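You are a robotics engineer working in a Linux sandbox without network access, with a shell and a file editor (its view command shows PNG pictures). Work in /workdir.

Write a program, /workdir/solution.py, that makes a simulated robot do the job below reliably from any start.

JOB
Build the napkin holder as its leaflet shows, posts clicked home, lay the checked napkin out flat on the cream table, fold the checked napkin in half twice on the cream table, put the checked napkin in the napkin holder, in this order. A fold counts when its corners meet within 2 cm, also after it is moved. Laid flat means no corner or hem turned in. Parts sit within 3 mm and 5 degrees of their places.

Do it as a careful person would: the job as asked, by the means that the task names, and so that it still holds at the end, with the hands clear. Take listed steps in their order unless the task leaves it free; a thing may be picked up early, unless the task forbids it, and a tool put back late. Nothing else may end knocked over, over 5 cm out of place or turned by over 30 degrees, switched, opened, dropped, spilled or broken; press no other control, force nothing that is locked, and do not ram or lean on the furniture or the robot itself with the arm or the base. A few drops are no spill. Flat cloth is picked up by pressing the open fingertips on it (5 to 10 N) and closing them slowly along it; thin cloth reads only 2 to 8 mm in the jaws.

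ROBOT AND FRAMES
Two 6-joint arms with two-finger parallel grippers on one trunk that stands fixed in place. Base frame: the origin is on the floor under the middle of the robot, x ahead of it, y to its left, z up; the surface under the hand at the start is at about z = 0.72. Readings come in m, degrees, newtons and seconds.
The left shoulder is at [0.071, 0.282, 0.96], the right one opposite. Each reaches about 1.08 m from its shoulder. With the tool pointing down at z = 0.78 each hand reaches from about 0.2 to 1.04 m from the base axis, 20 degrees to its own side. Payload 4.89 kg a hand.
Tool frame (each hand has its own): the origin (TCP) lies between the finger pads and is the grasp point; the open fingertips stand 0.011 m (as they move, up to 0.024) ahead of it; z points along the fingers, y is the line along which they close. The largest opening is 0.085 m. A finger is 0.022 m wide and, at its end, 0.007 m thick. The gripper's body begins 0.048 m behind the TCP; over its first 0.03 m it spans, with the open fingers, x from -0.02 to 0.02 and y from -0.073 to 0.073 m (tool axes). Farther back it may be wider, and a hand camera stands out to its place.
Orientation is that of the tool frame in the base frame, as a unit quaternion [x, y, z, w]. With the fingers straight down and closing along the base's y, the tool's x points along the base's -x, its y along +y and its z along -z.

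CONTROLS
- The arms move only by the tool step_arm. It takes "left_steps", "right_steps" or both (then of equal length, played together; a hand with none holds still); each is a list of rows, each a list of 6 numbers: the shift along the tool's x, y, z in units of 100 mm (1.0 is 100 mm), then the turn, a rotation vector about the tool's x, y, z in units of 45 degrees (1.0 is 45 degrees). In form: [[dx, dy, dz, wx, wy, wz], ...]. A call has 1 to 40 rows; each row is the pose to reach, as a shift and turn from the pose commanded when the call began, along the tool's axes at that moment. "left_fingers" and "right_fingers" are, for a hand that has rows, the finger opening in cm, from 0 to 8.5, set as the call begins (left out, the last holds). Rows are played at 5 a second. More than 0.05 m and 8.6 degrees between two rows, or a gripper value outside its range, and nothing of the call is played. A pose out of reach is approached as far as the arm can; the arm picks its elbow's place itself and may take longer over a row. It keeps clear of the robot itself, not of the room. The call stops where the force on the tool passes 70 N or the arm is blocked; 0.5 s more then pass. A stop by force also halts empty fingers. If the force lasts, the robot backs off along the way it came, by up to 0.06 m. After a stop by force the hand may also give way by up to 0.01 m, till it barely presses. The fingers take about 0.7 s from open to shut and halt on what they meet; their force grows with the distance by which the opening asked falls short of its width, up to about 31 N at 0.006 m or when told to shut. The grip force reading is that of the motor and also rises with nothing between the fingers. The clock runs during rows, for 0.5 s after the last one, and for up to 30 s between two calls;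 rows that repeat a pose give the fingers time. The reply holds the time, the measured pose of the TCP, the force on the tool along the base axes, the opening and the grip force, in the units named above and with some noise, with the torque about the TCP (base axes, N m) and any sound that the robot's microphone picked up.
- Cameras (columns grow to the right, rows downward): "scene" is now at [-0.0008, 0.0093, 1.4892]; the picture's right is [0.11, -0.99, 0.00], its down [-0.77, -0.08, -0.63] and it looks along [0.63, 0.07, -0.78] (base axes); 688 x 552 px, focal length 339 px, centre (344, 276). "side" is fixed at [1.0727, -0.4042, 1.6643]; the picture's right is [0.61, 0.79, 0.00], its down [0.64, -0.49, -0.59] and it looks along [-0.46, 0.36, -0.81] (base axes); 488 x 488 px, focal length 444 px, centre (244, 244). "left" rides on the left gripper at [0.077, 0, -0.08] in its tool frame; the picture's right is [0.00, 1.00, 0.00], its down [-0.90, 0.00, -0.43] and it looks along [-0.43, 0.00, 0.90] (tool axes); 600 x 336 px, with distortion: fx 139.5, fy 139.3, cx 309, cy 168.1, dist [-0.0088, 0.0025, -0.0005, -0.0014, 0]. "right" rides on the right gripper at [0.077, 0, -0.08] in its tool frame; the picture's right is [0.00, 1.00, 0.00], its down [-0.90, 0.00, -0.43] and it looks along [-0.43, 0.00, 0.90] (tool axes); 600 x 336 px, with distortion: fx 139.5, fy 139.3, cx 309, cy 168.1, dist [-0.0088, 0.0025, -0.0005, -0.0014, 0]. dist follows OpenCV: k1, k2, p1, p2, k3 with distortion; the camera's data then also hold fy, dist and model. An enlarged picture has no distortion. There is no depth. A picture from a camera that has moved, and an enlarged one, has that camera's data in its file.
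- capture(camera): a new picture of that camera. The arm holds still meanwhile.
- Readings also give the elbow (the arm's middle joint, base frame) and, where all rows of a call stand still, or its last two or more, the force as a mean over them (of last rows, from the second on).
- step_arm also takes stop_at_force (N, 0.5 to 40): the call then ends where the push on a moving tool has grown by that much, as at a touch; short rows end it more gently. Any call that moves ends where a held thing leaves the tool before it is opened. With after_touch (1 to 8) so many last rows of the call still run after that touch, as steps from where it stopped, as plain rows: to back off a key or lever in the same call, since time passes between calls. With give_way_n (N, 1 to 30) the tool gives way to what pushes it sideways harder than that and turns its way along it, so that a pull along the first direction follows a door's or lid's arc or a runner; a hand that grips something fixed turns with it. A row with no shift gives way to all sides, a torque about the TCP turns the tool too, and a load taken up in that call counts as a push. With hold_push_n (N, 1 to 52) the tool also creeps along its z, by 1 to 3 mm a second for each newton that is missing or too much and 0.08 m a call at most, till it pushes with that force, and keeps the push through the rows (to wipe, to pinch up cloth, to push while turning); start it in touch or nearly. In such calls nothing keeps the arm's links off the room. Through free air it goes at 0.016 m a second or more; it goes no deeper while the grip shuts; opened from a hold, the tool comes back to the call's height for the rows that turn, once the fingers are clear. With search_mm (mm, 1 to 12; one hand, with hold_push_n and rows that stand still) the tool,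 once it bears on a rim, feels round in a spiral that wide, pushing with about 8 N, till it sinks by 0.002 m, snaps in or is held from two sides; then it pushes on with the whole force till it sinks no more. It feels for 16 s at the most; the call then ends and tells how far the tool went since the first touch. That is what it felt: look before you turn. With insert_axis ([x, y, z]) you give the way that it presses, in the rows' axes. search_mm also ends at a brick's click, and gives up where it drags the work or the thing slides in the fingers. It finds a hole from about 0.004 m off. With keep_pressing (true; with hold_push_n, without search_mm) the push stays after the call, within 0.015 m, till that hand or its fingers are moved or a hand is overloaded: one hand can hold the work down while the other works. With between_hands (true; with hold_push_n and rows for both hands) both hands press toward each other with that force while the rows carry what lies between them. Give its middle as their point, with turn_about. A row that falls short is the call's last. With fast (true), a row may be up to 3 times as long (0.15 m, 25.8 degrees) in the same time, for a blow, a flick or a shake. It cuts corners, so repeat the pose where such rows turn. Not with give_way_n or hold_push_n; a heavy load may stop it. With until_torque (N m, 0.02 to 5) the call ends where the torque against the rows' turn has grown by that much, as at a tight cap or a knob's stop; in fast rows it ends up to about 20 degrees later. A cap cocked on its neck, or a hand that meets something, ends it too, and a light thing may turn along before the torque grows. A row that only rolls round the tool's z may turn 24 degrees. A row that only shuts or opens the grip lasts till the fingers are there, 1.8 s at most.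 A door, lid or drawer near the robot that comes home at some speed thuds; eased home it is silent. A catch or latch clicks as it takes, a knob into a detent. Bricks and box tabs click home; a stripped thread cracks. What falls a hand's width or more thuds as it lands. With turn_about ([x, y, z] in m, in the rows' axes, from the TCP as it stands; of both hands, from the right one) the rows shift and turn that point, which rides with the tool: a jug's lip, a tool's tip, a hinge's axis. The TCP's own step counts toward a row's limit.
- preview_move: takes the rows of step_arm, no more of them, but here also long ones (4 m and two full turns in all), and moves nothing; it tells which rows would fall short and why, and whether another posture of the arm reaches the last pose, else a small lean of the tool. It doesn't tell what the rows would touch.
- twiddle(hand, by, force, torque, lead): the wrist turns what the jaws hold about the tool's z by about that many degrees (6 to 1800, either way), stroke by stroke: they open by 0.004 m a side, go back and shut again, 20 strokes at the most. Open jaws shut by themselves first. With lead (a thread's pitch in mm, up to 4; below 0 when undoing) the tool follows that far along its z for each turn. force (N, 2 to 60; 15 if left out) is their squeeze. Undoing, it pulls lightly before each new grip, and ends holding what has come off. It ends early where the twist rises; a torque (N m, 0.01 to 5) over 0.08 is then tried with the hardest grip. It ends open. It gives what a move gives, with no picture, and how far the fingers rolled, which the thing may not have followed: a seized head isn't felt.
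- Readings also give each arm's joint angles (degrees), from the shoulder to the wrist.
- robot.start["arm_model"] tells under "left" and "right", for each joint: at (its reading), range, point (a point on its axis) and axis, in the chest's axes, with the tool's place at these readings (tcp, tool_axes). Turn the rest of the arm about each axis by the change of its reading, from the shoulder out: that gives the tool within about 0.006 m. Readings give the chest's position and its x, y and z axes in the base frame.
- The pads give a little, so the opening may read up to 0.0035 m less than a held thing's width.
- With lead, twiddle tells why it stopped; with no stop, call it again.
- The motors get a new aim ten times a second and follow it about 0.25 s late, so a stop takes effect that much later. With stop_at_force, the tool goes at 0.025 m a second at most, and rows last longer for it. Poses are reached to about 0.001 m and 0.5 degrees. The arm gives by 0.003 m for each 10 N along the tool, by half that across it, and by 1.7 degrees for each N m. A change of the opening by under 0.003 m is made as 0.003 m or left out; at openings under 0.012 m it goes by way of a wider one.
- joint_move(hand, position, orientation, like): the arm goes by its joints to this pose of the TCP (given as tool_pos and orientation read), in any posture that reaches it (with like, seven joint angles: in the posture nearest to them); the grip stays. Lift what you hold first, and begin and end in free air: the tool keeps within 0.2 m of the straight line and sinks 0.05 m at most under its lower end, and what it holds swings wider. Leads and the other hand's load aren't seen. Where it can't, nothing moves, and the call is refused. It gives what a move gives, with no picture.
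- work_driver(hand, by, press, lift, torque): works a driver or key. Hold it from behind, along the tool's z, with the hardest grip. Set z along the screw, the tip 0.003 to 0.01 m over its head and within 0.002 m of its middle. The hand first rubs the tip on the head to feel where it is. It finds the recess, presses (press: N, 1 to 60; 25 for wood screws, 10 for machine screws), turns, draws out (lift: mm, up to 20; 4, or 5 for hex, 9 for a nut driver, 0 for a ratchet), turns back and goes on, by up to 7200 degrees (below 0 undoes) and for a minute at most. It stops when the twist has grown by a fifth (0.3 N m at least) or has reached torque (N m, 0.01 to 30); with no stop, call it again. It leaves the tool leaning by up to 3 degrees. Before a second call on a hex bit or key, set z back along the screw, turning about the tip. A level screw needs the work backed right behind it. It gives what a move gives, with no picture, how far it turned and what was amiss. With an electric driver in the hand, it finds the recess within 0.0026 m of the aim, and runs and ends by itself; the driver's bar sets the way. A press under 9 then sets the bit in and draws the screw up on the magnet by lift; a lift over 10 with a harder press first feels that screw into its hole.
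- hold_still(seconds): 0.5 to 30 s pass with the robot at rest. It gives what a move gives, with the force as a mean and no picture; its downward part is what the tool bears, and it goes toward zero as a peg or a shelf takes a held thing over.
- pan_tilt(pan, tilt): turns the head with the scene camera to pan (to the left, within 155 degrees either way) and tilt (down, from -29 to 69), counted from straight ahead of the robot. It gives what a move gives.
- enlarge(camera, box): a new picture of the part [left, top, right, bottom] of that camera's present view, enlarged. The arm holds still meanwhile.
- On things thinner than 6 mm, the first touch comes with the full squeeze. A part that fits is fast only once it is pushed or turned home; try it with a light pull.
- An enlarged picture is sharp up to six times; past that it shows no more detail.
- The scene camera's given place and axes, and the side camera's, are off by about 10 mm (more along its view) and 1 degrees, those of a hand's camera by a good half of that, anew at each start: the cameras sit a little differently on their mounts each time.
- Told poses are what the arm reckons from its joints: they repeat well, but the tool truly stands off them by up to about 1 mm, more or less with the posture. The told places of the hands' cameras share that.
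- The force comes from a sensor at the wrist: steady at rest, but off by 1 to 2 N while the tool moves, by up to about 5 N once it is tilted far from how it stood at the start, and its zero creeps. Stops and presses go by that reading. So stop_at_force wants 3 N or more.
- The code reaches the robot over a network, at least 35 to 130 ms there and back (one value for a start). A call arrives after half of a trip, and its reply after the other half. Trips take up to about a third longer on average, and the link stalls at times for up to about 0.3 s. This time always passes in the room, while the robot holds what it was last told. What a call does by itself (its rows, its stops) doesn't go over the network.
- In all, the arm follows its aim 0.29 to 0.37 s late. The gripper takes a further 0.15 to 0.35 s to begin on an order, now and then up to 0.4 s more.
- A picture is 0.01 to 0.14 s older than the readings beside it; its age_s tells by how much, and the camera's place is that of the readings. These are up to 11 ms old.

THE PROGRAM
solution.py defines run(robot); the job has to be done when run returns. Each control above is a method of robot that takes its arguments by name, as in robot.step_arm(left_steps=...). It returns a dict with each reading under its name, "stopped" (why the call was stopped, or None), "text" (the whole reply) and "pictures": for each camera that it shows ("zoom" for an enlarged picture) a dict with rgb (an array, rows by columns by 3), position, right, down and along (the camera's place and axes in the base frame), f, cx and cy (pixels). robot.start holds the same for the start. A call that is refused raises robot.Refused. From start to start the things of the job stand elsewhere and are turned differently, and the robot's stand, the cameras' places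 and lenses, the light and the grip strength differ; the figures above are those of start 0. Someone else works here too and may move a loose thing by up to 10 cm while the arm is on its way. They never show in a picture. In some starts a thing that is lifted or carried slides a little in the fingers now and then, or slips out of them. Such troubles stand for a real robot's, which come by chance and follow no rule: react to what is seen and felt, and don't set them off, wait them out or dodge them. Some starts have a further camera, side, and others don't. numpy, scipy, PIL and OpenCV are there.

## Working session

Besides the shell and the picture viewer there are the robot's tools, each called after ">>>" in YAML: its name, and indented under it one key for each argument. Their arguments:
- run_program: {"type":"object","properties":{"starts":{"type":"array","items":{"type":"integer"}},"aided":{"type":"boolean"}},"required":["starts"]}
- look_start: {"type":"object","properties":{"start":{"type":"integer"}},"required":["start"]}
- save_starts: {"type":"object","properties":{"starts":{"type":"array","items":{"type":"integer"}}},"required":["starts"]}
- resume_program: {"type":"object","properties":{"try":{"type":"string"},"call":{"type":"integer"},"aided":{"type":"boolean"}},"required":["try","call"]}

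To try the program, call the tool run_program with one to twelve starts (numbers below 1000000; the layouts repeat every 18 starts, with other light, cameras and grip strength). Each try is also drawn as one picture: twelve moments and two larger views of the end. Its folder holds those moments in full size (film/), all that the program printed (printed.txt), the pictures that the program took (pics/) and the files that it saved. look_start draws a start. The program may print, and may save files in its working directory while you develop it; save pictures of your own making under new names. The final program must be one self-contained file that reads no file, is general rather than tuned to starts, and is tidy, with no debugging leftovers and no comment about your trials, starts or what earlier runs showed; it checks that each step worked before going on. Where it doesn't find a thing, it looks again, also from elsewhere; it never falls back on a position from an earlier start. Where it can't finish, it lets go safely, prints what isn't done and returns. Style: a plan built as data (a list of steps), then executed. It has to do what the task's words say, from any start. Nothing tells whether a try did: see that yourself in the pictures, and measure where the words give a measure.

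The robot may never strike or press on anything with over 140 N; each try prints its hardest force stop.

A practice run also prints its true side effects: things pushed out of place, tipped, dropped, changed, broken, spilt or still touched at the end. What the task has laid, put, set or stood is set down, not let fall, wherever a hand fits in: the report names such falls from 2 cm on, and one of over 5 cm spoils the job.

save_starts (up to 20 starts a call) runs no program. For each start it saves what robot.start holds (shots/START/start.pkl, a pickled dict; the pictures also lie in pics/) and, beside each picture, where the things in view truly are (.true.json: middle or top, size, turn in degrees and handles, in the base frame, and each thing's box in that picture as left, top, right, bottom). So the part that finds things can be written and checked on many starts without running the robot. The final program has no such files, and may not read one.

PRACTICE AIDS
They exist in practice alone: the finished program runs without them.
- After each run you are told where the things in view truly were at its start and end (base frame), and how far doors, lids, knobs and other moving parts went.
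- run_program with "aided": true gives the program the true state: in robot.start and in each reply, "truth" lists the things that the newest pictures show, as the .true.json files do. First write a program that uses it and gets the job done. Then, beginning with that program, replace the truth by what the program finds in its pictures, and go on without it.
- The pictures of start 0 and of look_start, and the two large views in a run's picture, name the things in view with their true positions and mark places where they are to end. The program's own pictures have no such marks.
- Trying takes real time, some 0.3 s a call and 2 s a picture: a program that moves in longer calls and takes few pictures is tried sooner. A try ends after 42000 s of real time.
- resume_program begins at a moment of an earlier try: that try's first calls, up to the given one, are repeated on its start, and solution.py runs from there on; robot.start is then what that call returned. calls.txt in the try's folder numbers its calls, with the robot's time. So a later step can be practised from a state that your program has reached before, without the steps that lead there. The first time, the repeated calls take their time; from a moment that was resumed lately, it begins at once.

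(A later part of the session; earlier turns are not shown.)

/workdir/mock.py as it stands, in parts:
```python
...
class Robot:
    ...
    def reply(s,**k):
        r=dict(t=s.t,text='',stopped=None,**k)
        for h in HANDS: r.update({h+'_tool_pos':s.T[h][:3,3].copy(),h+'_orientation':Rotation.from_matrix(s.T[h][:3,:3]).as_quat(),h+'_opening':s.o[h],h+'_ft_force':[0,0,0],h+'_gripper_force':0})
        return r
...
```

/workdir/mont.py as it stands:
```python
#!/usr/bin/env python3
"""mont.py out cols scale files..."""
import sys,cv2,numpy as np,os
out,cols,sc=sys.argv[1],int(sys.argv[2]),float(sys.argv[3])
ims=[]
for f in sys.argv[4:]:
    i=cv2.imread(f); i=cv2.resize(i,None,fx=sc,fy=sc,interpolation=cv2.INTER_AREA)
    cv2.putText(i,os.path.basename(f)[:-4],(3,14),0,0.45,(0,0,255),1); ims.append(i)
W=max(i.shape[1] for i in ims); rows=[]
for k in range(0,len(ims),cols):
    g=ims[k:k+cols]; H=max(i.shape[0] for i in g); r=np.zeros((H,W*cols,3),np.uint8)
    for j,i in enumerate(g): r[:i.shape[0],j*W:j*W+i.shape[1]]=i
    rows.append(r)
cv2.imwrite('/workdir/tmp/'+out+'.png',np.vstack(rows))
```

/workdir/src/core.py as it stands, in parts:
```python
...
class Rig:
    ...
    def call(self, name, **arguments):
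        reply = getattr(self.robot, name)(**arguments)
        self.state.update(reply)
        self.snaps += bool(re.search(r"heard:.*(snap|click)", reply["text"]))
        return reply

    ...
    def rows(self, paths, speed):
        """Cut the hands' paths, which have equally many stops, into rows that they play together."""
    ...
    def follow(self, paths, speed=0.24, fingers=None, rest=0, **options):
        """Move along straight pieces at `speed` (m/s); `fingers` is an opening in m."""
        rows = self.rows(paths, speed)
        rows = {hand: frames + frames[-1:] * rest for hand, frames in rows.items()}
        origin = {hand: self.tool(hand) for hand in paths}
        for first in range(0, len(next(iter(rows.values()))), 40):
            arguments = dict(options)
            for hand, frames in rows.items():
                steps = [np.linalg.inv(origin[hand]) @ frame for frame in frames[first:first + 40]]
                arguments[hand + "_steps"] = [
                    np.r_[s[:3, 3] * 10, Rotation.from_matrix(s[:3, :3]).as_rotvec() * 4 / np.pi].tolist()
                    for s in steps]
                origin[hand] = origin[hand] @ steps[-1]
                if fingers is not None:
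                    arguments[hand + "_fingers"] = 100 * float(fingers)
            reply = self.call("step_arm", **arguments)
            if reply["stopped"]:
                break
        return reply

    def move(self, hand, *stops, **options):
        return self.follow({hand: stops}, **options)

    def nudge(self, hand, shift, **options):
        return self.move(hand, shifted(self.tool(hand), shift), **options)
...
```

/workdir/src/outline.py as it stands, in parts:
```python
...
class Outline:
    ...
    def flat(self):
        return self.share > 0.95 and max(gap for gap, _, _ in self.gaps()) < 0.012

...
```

View /workdir/tmp/a.png

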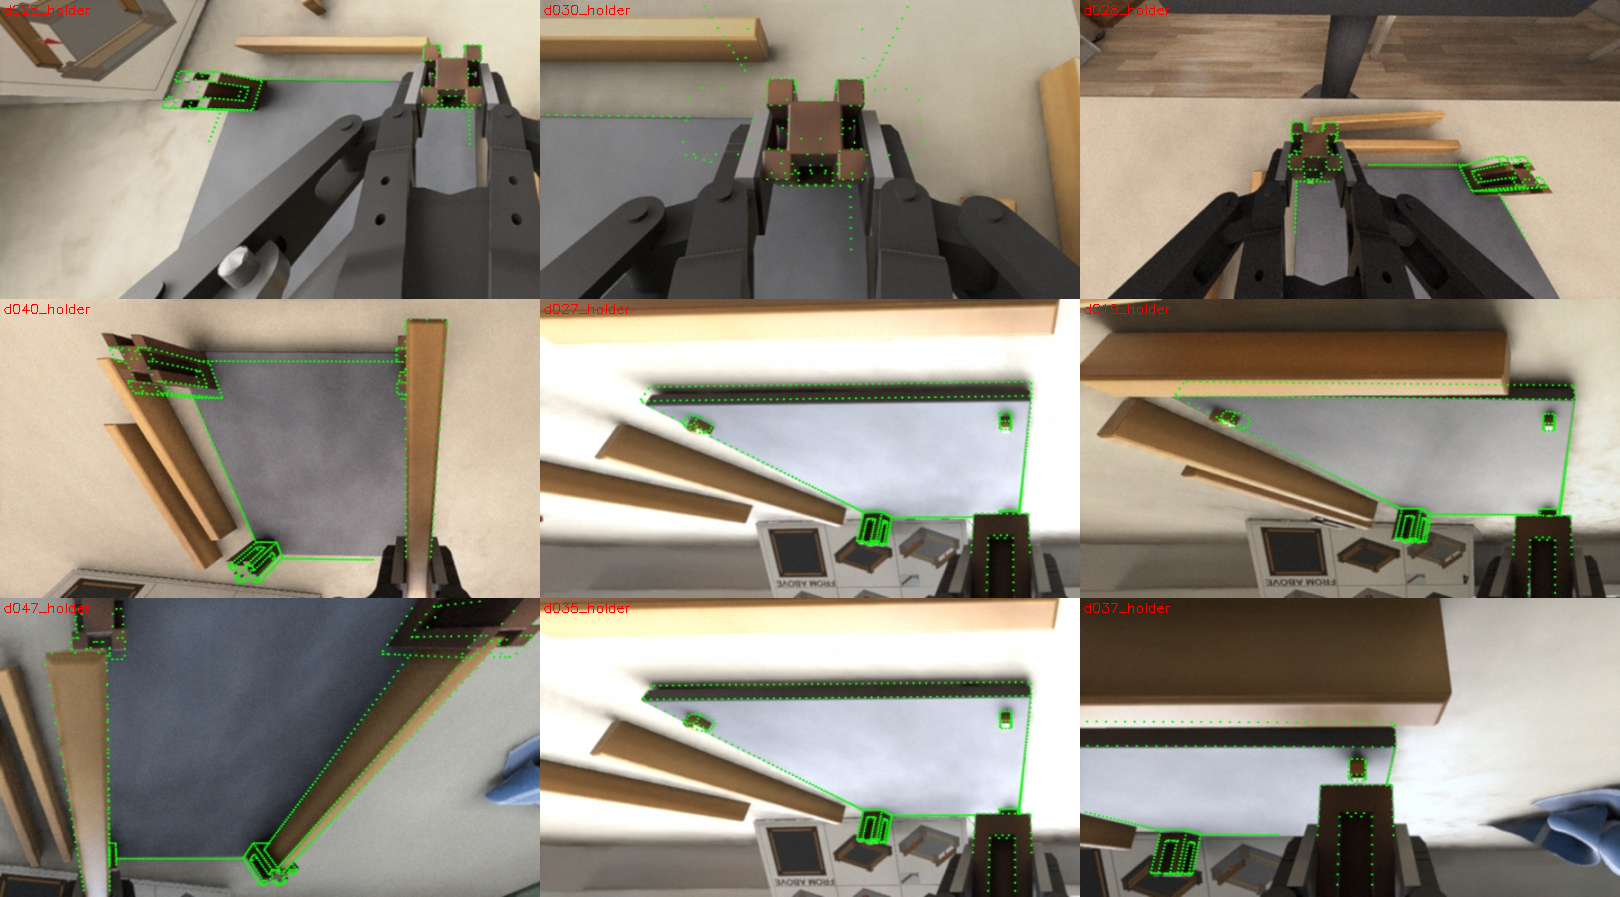

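```bash
cd /workdir && for r in 060_start72 059_start59 060_start77; do echo $r; grep -n ">> " runs/$r/log.txt | awk '/STEP fold the napkin in half /{f=1} f' | grep -v ">> pic" | cut -c1-250 | head -32; ls runs/$r | grep "^s.*\(shut\|down\|_in\)" | tr '\n' ' '; done
```

```text
060_start72
837:   >> STEP fold the napkin in half 2335
838:   >> fold [('l', [0.748, 0.203], -3, 0), ('r', [0.478, 0.22], -3, 0)]
839:   >> plan 0.81 spin 4 way 90 lean 35 [0.642  0.0458]
844:   >> unmoved 0 61
850:   >> pinch [(0.0076, 37.9), (0.002, 30.6)]
852:   >> shut o 0.0076 [[771, 57, 1], [788, 334, 14], [457, 361, 1], [439, 86, 7]] d [278, 332, 276, 333, 437, 428] tool []
854:   >> shut o 0.002 [[771, 57, 1], [788, 334, 14], [457, 361, 1], [439, 86, 7]] d [278, 332, 276, 333, 437, 428] tool []
857:   >> span 0.272 0.284
859:   >> hang o 0.0076 [[767, 198, 29], [770, 230, 46], [442, 232, 44], [441, 199, 46]] d [36, 328, 33, 326, 327, 330] tool []
862:   >> down o 0.0072 [[800, -44, 1], [801, -33, 1], [468, -25, 2], [468, -28, 9]] d [11, 333, 8, 332, 333, 333] tool []
868:   >> cloth 72 #594 a=0.491 box=0.338x0.163 open=0.49 top=0.74  d=[11, 333, 8, 332, 333, 333] z=[1, 1, 2, 9]
869:   >> STEP fold the napkin in half again 2488
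870:   >> fold [('l', [0.637, 0.108], -91, 0), ('r', [0.635, -0.016], 89, 15)]
871:   >> plan 0.84 spin 1 way 0 lean 35 [0.642  0.0458]
876:   >> unmoved 0 46
882:   >> pinch [(0.0028, 40.1), (0.0028, 40.2)]
884:   >> shut o 0.0028 [[772, -38, 1], [773, -26, 1], [498, -24, 2], [500, -29, 8]] d [12, 275, 8, 272, 274, 273] tool []
886:   >> shut o 0.0028 [[772, -38, 1], [773, -26, 1], [498, -24, 2], [500, -29, 8]] d [12, 275, 8, 272, 274, 273] tool []
889:   >> hang o 0.0028 [[651, -43, 48], [627, -13, 40], [620, -21, 41], [606, -34, 52]] d [39, 11, 22, 46, 39, 32] tool []
892:   >> down o 0.0028 [[582, -46, 7], [565, -21, 1], [562, -22, 1], [567, -36, 10]] d [31, 3, 17, 18, 32, 18] tool []
898:   >> cloth 73 #614 a=0.255 box=0.172x0.171 open=0.26 top=0.744  d=[31, 4, 17, 18, 32, 17] z=[7, 1, 1, 7]
899:   >> STEP put the napkin in the holder 2651
903:   >> holder [0.6556 0.8802] 0.1 0.93
905:   >> stow [('r', [0.719, 0.042], 89, 3)]
906:   >> plan 0.13 spin 1 way 0
909:   >> unmoved 0 46
915:   >> pinch [(0.0044, 12.3)]
917:   >> shut o 0.0044 [[562, -29, 6], [550, -2, 1], [546, -2, 3], [553, -18, 13]] d [30, 4, 20, 16, 32, 20] tool []
920:   >> hang o 0.0028 [[492, -458, 65], [477, -432, 65], [472, -437, 66], [456, -427, 70]] d [30, 7, 19, 48, 29, 22] tool []
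923:   >> in o 0.0032 [[559, -465, 17], [557, -438, 24], [556, -436, 26], [559, -430, 31]] d [28, 3, 8, 38, 31, 11] tool []
928:   >> cloth 75 #633 a=0.270 box=0.189x0.174 open=0.25 top=0.764  d=[28, 3, 9, 37, 30, 10] z=[17, 24, 25, 30]
929:   >> STEP take the hands away 2823
s583l_shut.jpg s584r_shut.jpg s589l_down.jpg s604l_shut.jpg s605r_shut.jpg s609l_down.jpg s625r_shut.jpg s629r_in.jpg 059_start59
590:   >> STEP fold the napkin in half 1967
591:   >> fold [('l', [0.814, 0.215], 10, 0), ('r', [0.549, 0.161], 10, 0)]
592:   >> plan 0.58 spin -12 way -90 lean 35 [0.6942 0.0232]
597:   >> unmoved 0 61
603:   >> pinch [(0.0021, 34.6), (0.0021, 20.6)]
605:   >> shut o 0.0021 [[871, 84, 1], [827, 354, 1], [499, 289, 3], [545, 19, 1]] d [274, 334, 274, 332, 425, 438] tool []
607:   >> shut o 0.0021 [[871, 84, 1], [827, 354, 1], [499, 289, 3], [545, 19, 1]] d [274, 334, 274, 332, 425, 438] tool []
610:   >> span 0.271 0.282
612:   >> hang o 0.0021 [[842, 216, 46], [851, 218, 47], [522, 173, 43], [521, 152, 37]] d [9, 332, 22, 327, 323, 337] tool []
615:   >> down o 0.0021 [[865, 90, 3], [865, 99, 2], [532, 97, 7], [529, 102, 3]] d [9, 333, 7, 336, 333, 336] tool []
621:   >> cloth 66 #395 a=0.502 box=0.338x0.168 open=0.49 top=0.74  d=[9, 332, 7, 334, 332, 334] z=[4, 2, 7, 3]
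622:   >> STEP fold the napkin in half again 2184
623:   >> fold [('l', [0.695, 0.086], -90, 0), ('r', [0.695, -0.039], 90, 8)]
624:   >> plan 0.62 spin 0 way 0 lean 35 [0.6942 0.0232]
629:   >> unmoved 0 45
635:   >> pinch [(0.0027, 23.7), (0.0027, 11.6)]
637:   >> shut o 0.0027 [[834, 93, 4], [834, 101, 2], [560, 99, 7], [557, 103, 2]] d [8, 274, 7, 277, 274, 277] tool []
639:   >> shut o 0.0027 [[834, 93, 4], [834, 101, 2], [560, 99, 7], [557, 103, 2]] d [8, 274, 7, 277, 274, 277] tool []
642:   >> hang o 0.0027 [[688, 90, 43], [689, 87, 43], [661, 104, 48], [665, 96, 33]] d [3, 33, 17, 26, 31, 28] tool []
645:   >> down o 0.0027 [[619, 86, 1], [627, 91, 1], [621, 110, 2], [606, 100, 3]] d [9, 20, 18, 19, 24, 23] tool []
651:   >> cloth 67 #415 a=0.282 box=0.186x0.184 open=0.28 top=0.749  d=[9, 20, 18, 19, 24, 23] z=[1, 1, 2, 3]
652:   >> STEP put the napkin in the holder 2426
656:   >> holder [0.038  0.1215] 1.5 0.91
658:   >> stow [('r', [0.771, 0.014], 88, 3)]
659:   >> plan 0.16 spin 4 way 2
662:   >> unmoved 0 49
668:   >> pinch [(0.0027, 12.7)]
670:   >> shut o 0.0027 [[620, 95, 1], [628, 100, 1], [626, 119, 2], [609, 110, 3]] d [9, 19, 19, 19, 25, 22] tool []
673:   >> hang o 0.0027 [[566, -337, 74], [574, -342, 67], [526, -334, 76], [547, -331, 66]] d [12, 49, 23, 21, 40, 29] tool []
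676:   >> in o 0.0027 [[630, -323, 13], [626, -325, 13], [635, -308, 16], [621, -320, 17]] d [4, 19, 18, 10, 16, 8] tool []
681:   >> cloth 69 #434 a=0.311 box=0.200x0.190 open=0.27 top=0.756  d=[4, 19, 19, 10, 16, 8] z=[13, 13, 16, 16]
682:   >> STEP take the hands away 2765
s384l_shut.jpg s385r_shut.jpg s390l_down.jpg s405l_shut.jpg s406r_shut.jpg s410l_down.jpg s426r_shut.jpg s430r_in.jpg 060_start77
639:   >> STEP fold the napkin in half 1471
640:   >> fold [('l', [0.877, 0.077], 3, 0), ('r', [0.606, 0.079], 3, 0)]
641:   >> plan 0.95 spin 0 way -90 lean 35 [0.6804 0.0237]
646:   >> unmoved 0 61
652:   >> pinch [(0.0021, 33.0), (0.0097, 37.8)]
654:   >> shut o 0.0021 [[919, -58, 1], [900, 205, 11], [578, 209, 9], [590, -60, 11]] d [264, 322, 269, 329, 433, 408] tool []
656:   >> shut o 0.0097 [[919, -58, 1], [900, 205, 11], [578, 209, 9], [590, -60, 11]] d [264, 322, 269, 329, 433, 408] tool []
659:   >> span 0.271 0.288
661:   >> hang o 0.0021 [[920, 74, 43], [884, 73, 19], [564, 92, 44], [595, 71, 36]] d [43, 322, 38, 325, 356, 290] tool []
664:   >> down o 0.0021 [[863, 88, 1], [831, 115, 11], [505, 97, 9], [542, 107, 1]] d [43, 327, 39, 322, 358, 289] tool []
670:   >> cloth 66 #436 a=0.527 box=0.354x0.178 open=0.52 top=0.736  d=[43, 326, 38, 322, 357, 289] z=[1, 11, 9, 1]
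671:   >> STEP fold the napkin in half again 1587
672:   >> fold [('l', [0.684, 0.09], -92, 8), ('r', [0.68, -0.037], 88, 0)]
673:   >> plan 0.6 spin 2 way 0 lean 35 [0.6804 0.0237]
678:   >> unmoved 0 54
684:   >> pinch [(0.0025, 39.6), (0.0025, 40.3)]
686:   >> shut o 0.0025 [[840, 82, 1], [803, 111, 9], [537, 90, 9], [562, 106, 1]] d [48, 267, 31, 279, 303, 241] tool []
688:   >> shut o 0.0025 [[840, 82, 1], [803, 111, 9], [537, 90, 9], [562, 106, 1]] d [48, 267, 31, 279, 303, 241] tool []
691:   >> hang o 0.0025 [[693, 89, 24], [695, 114, 64], [673, 83, 29], [688, 80, 34]] d [47, 52, 16, 14, 21, 46] tool []
694:   >> down o 0.0025 [[593, 90, 1], [635, 118, 7], [591, 86, 13], [593, 83, 1]] d [51, 55, 13, 7, 13, 55] tool []
700:   >> cloth 67 #456 a=0.281 box=0.189x0.186 open=0.27 top=0.743  d=[51, 54, 12, 7, 12, 55] z=[1, 6, 12, 1]
701:   >> STEP put the napkin in the holder 1734
705:   >> holder [0.5278 0.3406] -0.8 0.88
707:   >> stow [('r', [0.764, 0.035], -85, 3)]
708:   >> plan 0.13 spin -5 way -1
711:   >> unmoved 0 49
717:   >> pinch [(0.0029, 27.8)]
719:   >> shut o 0.0029 [[595, 97, 1], [638, 124, 8], [599, 99, 11], [594, 90, 1]] d [51, 46, 14, 7, 11, 56] tool []
722:   >> hang o 0.0029 [[557, -331, 62], [576, -345, 80], [519, -311, 82], [554, -337, 71]] d [30, 66, 45, 11, 47, 25] tool []
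725:   >> in o 0.0029 [[625, -316, 13], [630, -340, 13], [648, -296, 13], [630, -319, 14]] d [25, 48, 29, 6, 30, 21] tool []
730:   >> cloth 69 #475 a=0.287 box=0.189x0.187 open=0.26 top=0.761  d=[23, 47, 29, 5, 30, 20] z=[13, 13, 13, 14]
731:   >> STEP take the hands away 1932
s425l_shut.jpg s426r_shut.jpg s431l_down.jpg s446l_shut.jpg s447r_shut.jpg s451l_down.jpg s467r_shut.jpg s471r_in.jpg 
```

```bash
cd /workdir && R=runs; ./mont.py a 4 0.85 $R/059_start59/s384l_shut.jpg $R/059_start59/s385r_shut.jpg $R/059_start59/s390l_down.jpg $R/059_start59/c066.jpg $R/059_start59/s405l_shut.jpg $R/059_start59/s406r_shut.jpg $R/059_start59/s410l_down.jpg $R/059_start59/c067.jpg $R/060_start72/s604l_shut.jpg $R/060_start72/s605r_shut.jpg $R/060_start72/c072.jpg $R/060_start72/c073.jpg
```

```text
(no output)
```

View /workdir/tmp/a.png

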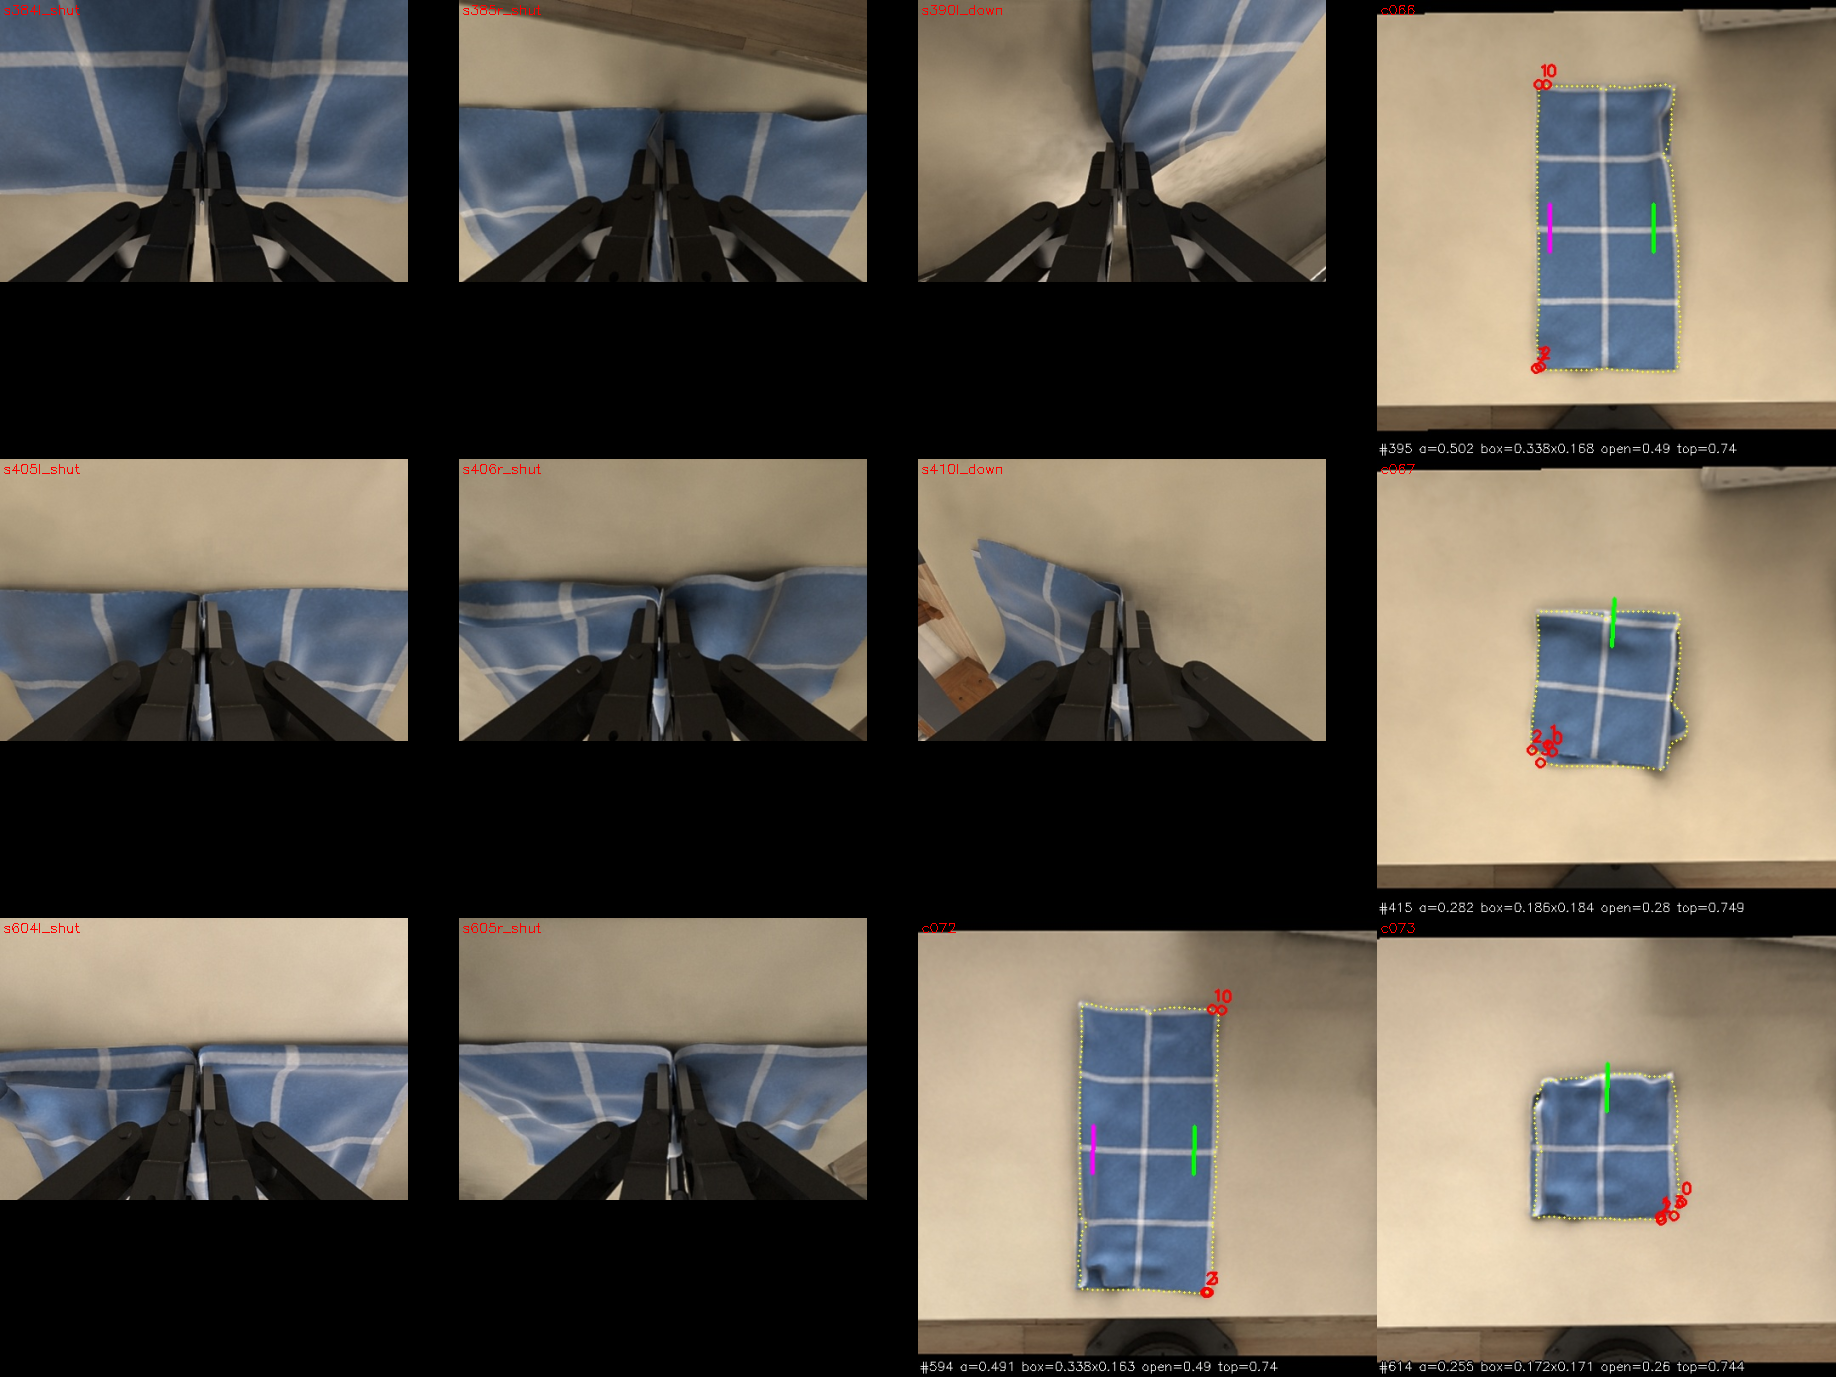

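```bash
cd /workdir && mkdir -p tmp/v060 && cp src/{core,eye,fit,find,outline,bench,build,hands,room,flat,fold,dev,main}.py tmp/v060/ && cat mkdev.sh mk.py && cat mock.py
python3 - <<'E'
import re
p='/workdir/src/core.py'; s=open(p).read()
old='''            reply = self.call("step_arm", **arguments)
            if reply["stopped"]:
                break
        return reply
'''
new='''            reply = self.call("step_arm", **arguments)
            # Cloth that only brushes off a finger ends a call too; the opening tells afterwards what is still held.
            parted = re.search(r"row (\\d+).*left the tool", reply["stopped"] or "")
            if parted:
                return self.follow({hand: frames[first + int(parted[1]) - 1:] for hand, frames in rows.items()}, speed, fingers, **options)
            if reply["stopped"]:
                break
        return reply
'''
assert old in s; open(p,'w').write(s.replace(old,new))
E
```

```text
./mk.py core eye fit find outline bench build hands room flat fold dev main
#!/usr/bin/env python3
import sys
open('/workdir/solution.py','w').write('\n'.join(open('/workdir/src/'+n+'.py').read() for n in sys.argv[1:]))
compile(open('/workdir/solution.py').read(),'solution.py','exec')
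"""offline kinematic mock of the cloth stage, for all layouts"""
import sys,os,pickle,time,traceback
sys.path.insert(0,'/workdir'); import lib
os.chdir('/workdir/tmp/mock')
g=lib.load('core','eye','fit','find','outline','bench','build','hands','room','flat','fold','dev','main'); globals().update(g); g['DETAIL']=False
BASES={0:(.67,.046),1:(.79,.045),2:(.84,.045),3:(.69,.045),4:(.59,-.355),5:(.74,-.005),6:(.64,-.105),7:(.44,-.105),8:(.69,-.055),9:(.49,.145),10:(.84,-.305),11:(.84,-.205),13:(.89,.045),14:(.59,-.455),15:(.84,-.055),16:(.54,-.005)}
class Robot:
    class Refused(Exception): pass
    def __init__(s,n):
        s.start=pickle.load(open(f'/workdir/shots/{n}/start.pkl','rb')); s.base=vec(*BASES[n],TABLE); s.holder=s.base.copy()
        s.T={h:pose(s.start[h+'_tool_pos'],Rotation.from_quat(s.start[h+'_orientation']).as_matrix()) for h in HANDS}; s.o={h:.085 for h in HANDS}; s.t=0
        s.mount={h:np.linalg.inv(s.T[h])@camera_frame(s.start['pictures'][h]) for h in HANDS}
        s.cloth=(s.base+(0,.4,0),20,.17,.13,0); s.bad=[]; s.minapart=1
    def reply(s,**k):
        r=dict(t=s.t,text='',stopped=None,**k)
        for h in HANDS: r.update({h+'_tool_pos':s.T[h][:3,3].copy(),h+'_orientation':Rotation.from_matrix(s.T[h][:3,:3]).as_quat(),h+'_opening':s.o[h],h+'_ft_force':[0,0,0],h+'_gripper_force':0})
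        return r
    def step_arm(s,**k):
        T0={h:s.T[h].copy() for h in HANDS}; n=max(len(k.get(h+'_steps',[])) for h in HANDS)
        for i in range(n):
            for h in HANDS:
                if h+'_steps' not in k: continue
                r=np.array(k[h+'_steps'][i]); T=T0[h]@pose(r[:3]/10,rotation(r[3:]*np.pi/4)); d,a=gap_between(s.T[h],T)
                if d>.05 or a>8.6: s.bad.append(('row',h,round(d,3),round(a,1)))
                s.T[h]=T; m=s.bench.rig.arms[h].margin(T)
                if m<2: s.bad.append((s.stage,h,T[:3,3].round(2).tolist(),round(m)))
                else:
                    b=hand_balls(round(s.o[h],3)).copy(); b[:,:3]=apply(T,b[:,:3]); rr=room_around(b,s.bench.blocks()[1:])
                    if rr<0.001: s.bad.append((s.stage,h,'room',T[:3,3].round(2).tolist(),round(rr,3)))
            if all(s.bench.rig.arms[h].solve(s.T[h]) is not None for h in HANDS):
                a=apart(s.bench,s.T)
                if a<0.0: s.bad.append((s.stage,'apart',round(a,3)))
            if k.get('stop_at_force')==3 and 'left_steps' in k and norm((s.T['left']-s.T['right'])[:3,3])>(.39 if s.cloth[3]<.1 else .26): break
        for h in HANDS:
            if h+'_fingers' in k: s.o[h]=max(k[h+'_fingers']/100,.002)
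        s.t+=n/5+.6
        return s.reply()
    def enlarge(s,camera,box):
        C=s.T[camera]@s.mount[camera]; l,t,r,b=box; z=min(600/(r-l),332/(b-t)); f=139.5*z; cx=300-((l+r)/2-309)*z; cy=166-((t+b)/2-168)*z
        u,v=np.meshgrid(np.arange(600)+.5,np.arange(332)+.5); d=np.dstack([(u-cx)/f,(v-cy)/f,np.ones_like(u)])@C[:3,:3].T
        P=C[:3,3]+d*((TABLE-C[2,3])/np.minimum(d[...,2],-1e-3))[...,None]; Q=P-s.base
        im=np.zeros((332,600,3))+(90,60,30); im[(Q[...,0]>-.245)&(Q[...,0]<.435)&(Q[...,1]<.66)]=(220,200,170)
        im[(Q[...,0]>.15)&(Q[...,1]<.05)&(Q[...,1]>-.4)]=(200,200,205); im[(abs(Q[...,1]+.77)<.13)&(abs(Q[...,0])<.1)]=(200,60,50)
        im[np.abs(P-s.bench.holder[:3,3])[...,:2].max(-1)<.127]=(80,75,72)
        c,yaw,a,b,cut=s.cloth; L=(P-c)@turn(UP,yaw); m=(abs(L[...,0])<a/2+.003)&(abs(L[...,1])<b/2+.003)&(L[...,0]+L[...,1]<(a+b)/2+.01-cut)
        im[m]=(70,110,170); im[m&((abs(wrap(L[...,0],.083))<.003)|(abs(wrap(L[...,1],.083))<.003))&(np.abs(L[...,:2]).max(-1)<.162)&(np.abs(L[...,:2]).min(-1)<.12)]=(205,200,215)
        return s.reply(pictures={'zoom':dict(rgb=im.astype(np.uint8),position=C[:3,3],right=C[:3,0],down=C[:3,1],along=C[:3,2],f=f,cx=cx,cy=cy)})
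def test(n):
    r=Robot(n); b=r.bench=Bench(r); B=r.base; open('log.txt','w'); said=[]
    g['note']=lambda *a: said.append(' '.join(map(str,a))) if a[0] in('plan','TROUBLE') else None
    g['dbg']=g['dbg_cloth']=lambda *a:None
    b.holder=pose(B+UP*.012-AHEAD*(.09 if B[0]>.78 else 0)); b.fitted={s:(POST if s[0]=='post' else SLAT) for s in SEATS}; b.back=B[0]+.147
    b.table=np.array([B+vec(x,y,0) for x,y in((-.245,-1.2),(.32,-1.2),(.32,.66),(-.245,.66))]); b.napkin=r.cloth[0]
    for e in b.eyes.values(): e.white=np.log(vec(232,212,182))-np.log(vec(232,212,182)).mean()
    g['check_holder']=lambda *a:None
    def pull(bench,seat,shift): bench.holder=shifted(bench.holder,shift)
    g['pull_holder']=pull
    def wrapf(name,before,after):
        o=ORIG.setdefault(name,g[name])
        def w(*a):
            r.stage=name; before(*a); x=o(*a); after(*a); r.stage='after '+name; return x
        g[name]=w
    nop=lambda *a:None; r.k=0; r.next=None
    def sp(bench,nap,plan):
        sh=plan.grasp.shape; w=heading(plan.way); r.k+=sh is SQUARE
        r.cloth=(plan.centre,w,.42,.07,0) if sh is CONE else (plan.centre+plan.way*.1,w-45,.328,.328,.33) if sh is TRIANGLE else (plan.centre,w+2,.328,.328,.1*(r.k==1))
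    def fo(bench,nap,plan,*a): r.next=plan and (plan.centre,heading(plan.way),.156,.331 if bench.folds==0 else .156,0)
    def st(*a): r.next=(at_height(b.holder[:3,3],TABLE),0,.16,.16,0)
    def rel(*a):
        if r.next: r.cloth,r.next=r.next,None
    wrapf('spread_out',nop,sp); wrapf('fold',fo,nop); wrapf('put_away',st,nop); wrapf('release',nop,rel)
    r.stage='start'; t=time.time()
    try:
        for h in HANDS: b.park(h)
        for step in PLAN[9:]: g[step.action.__name__](b)
        res='ok'
    except Trouble as e: res=f'{step.name}: {e}'
    seen={}
    for x in r.bad: seen.setdefault(x[:3] if x[2]=='room' else x[:2],x)
    print(n,BASES[n],res,'spot',None if b.spot is None else b.spot[:2].round(2),'holder',b.holder[:2,3].round(2),'t',round(r.t),'cpu',round(time.time()-t),len(r.bad),list(seen.values())[:5],''.join('\n      '+x for x in said[-int(os.environ.get('N',6)):]),flush=True)
ORIG={}
if 'V' in os.environ: g['FINE']=eval(os.environ['V'])
for n in map(int,sys.argv[1:]) if sys.argv[1:] else BASES: test(n)
```

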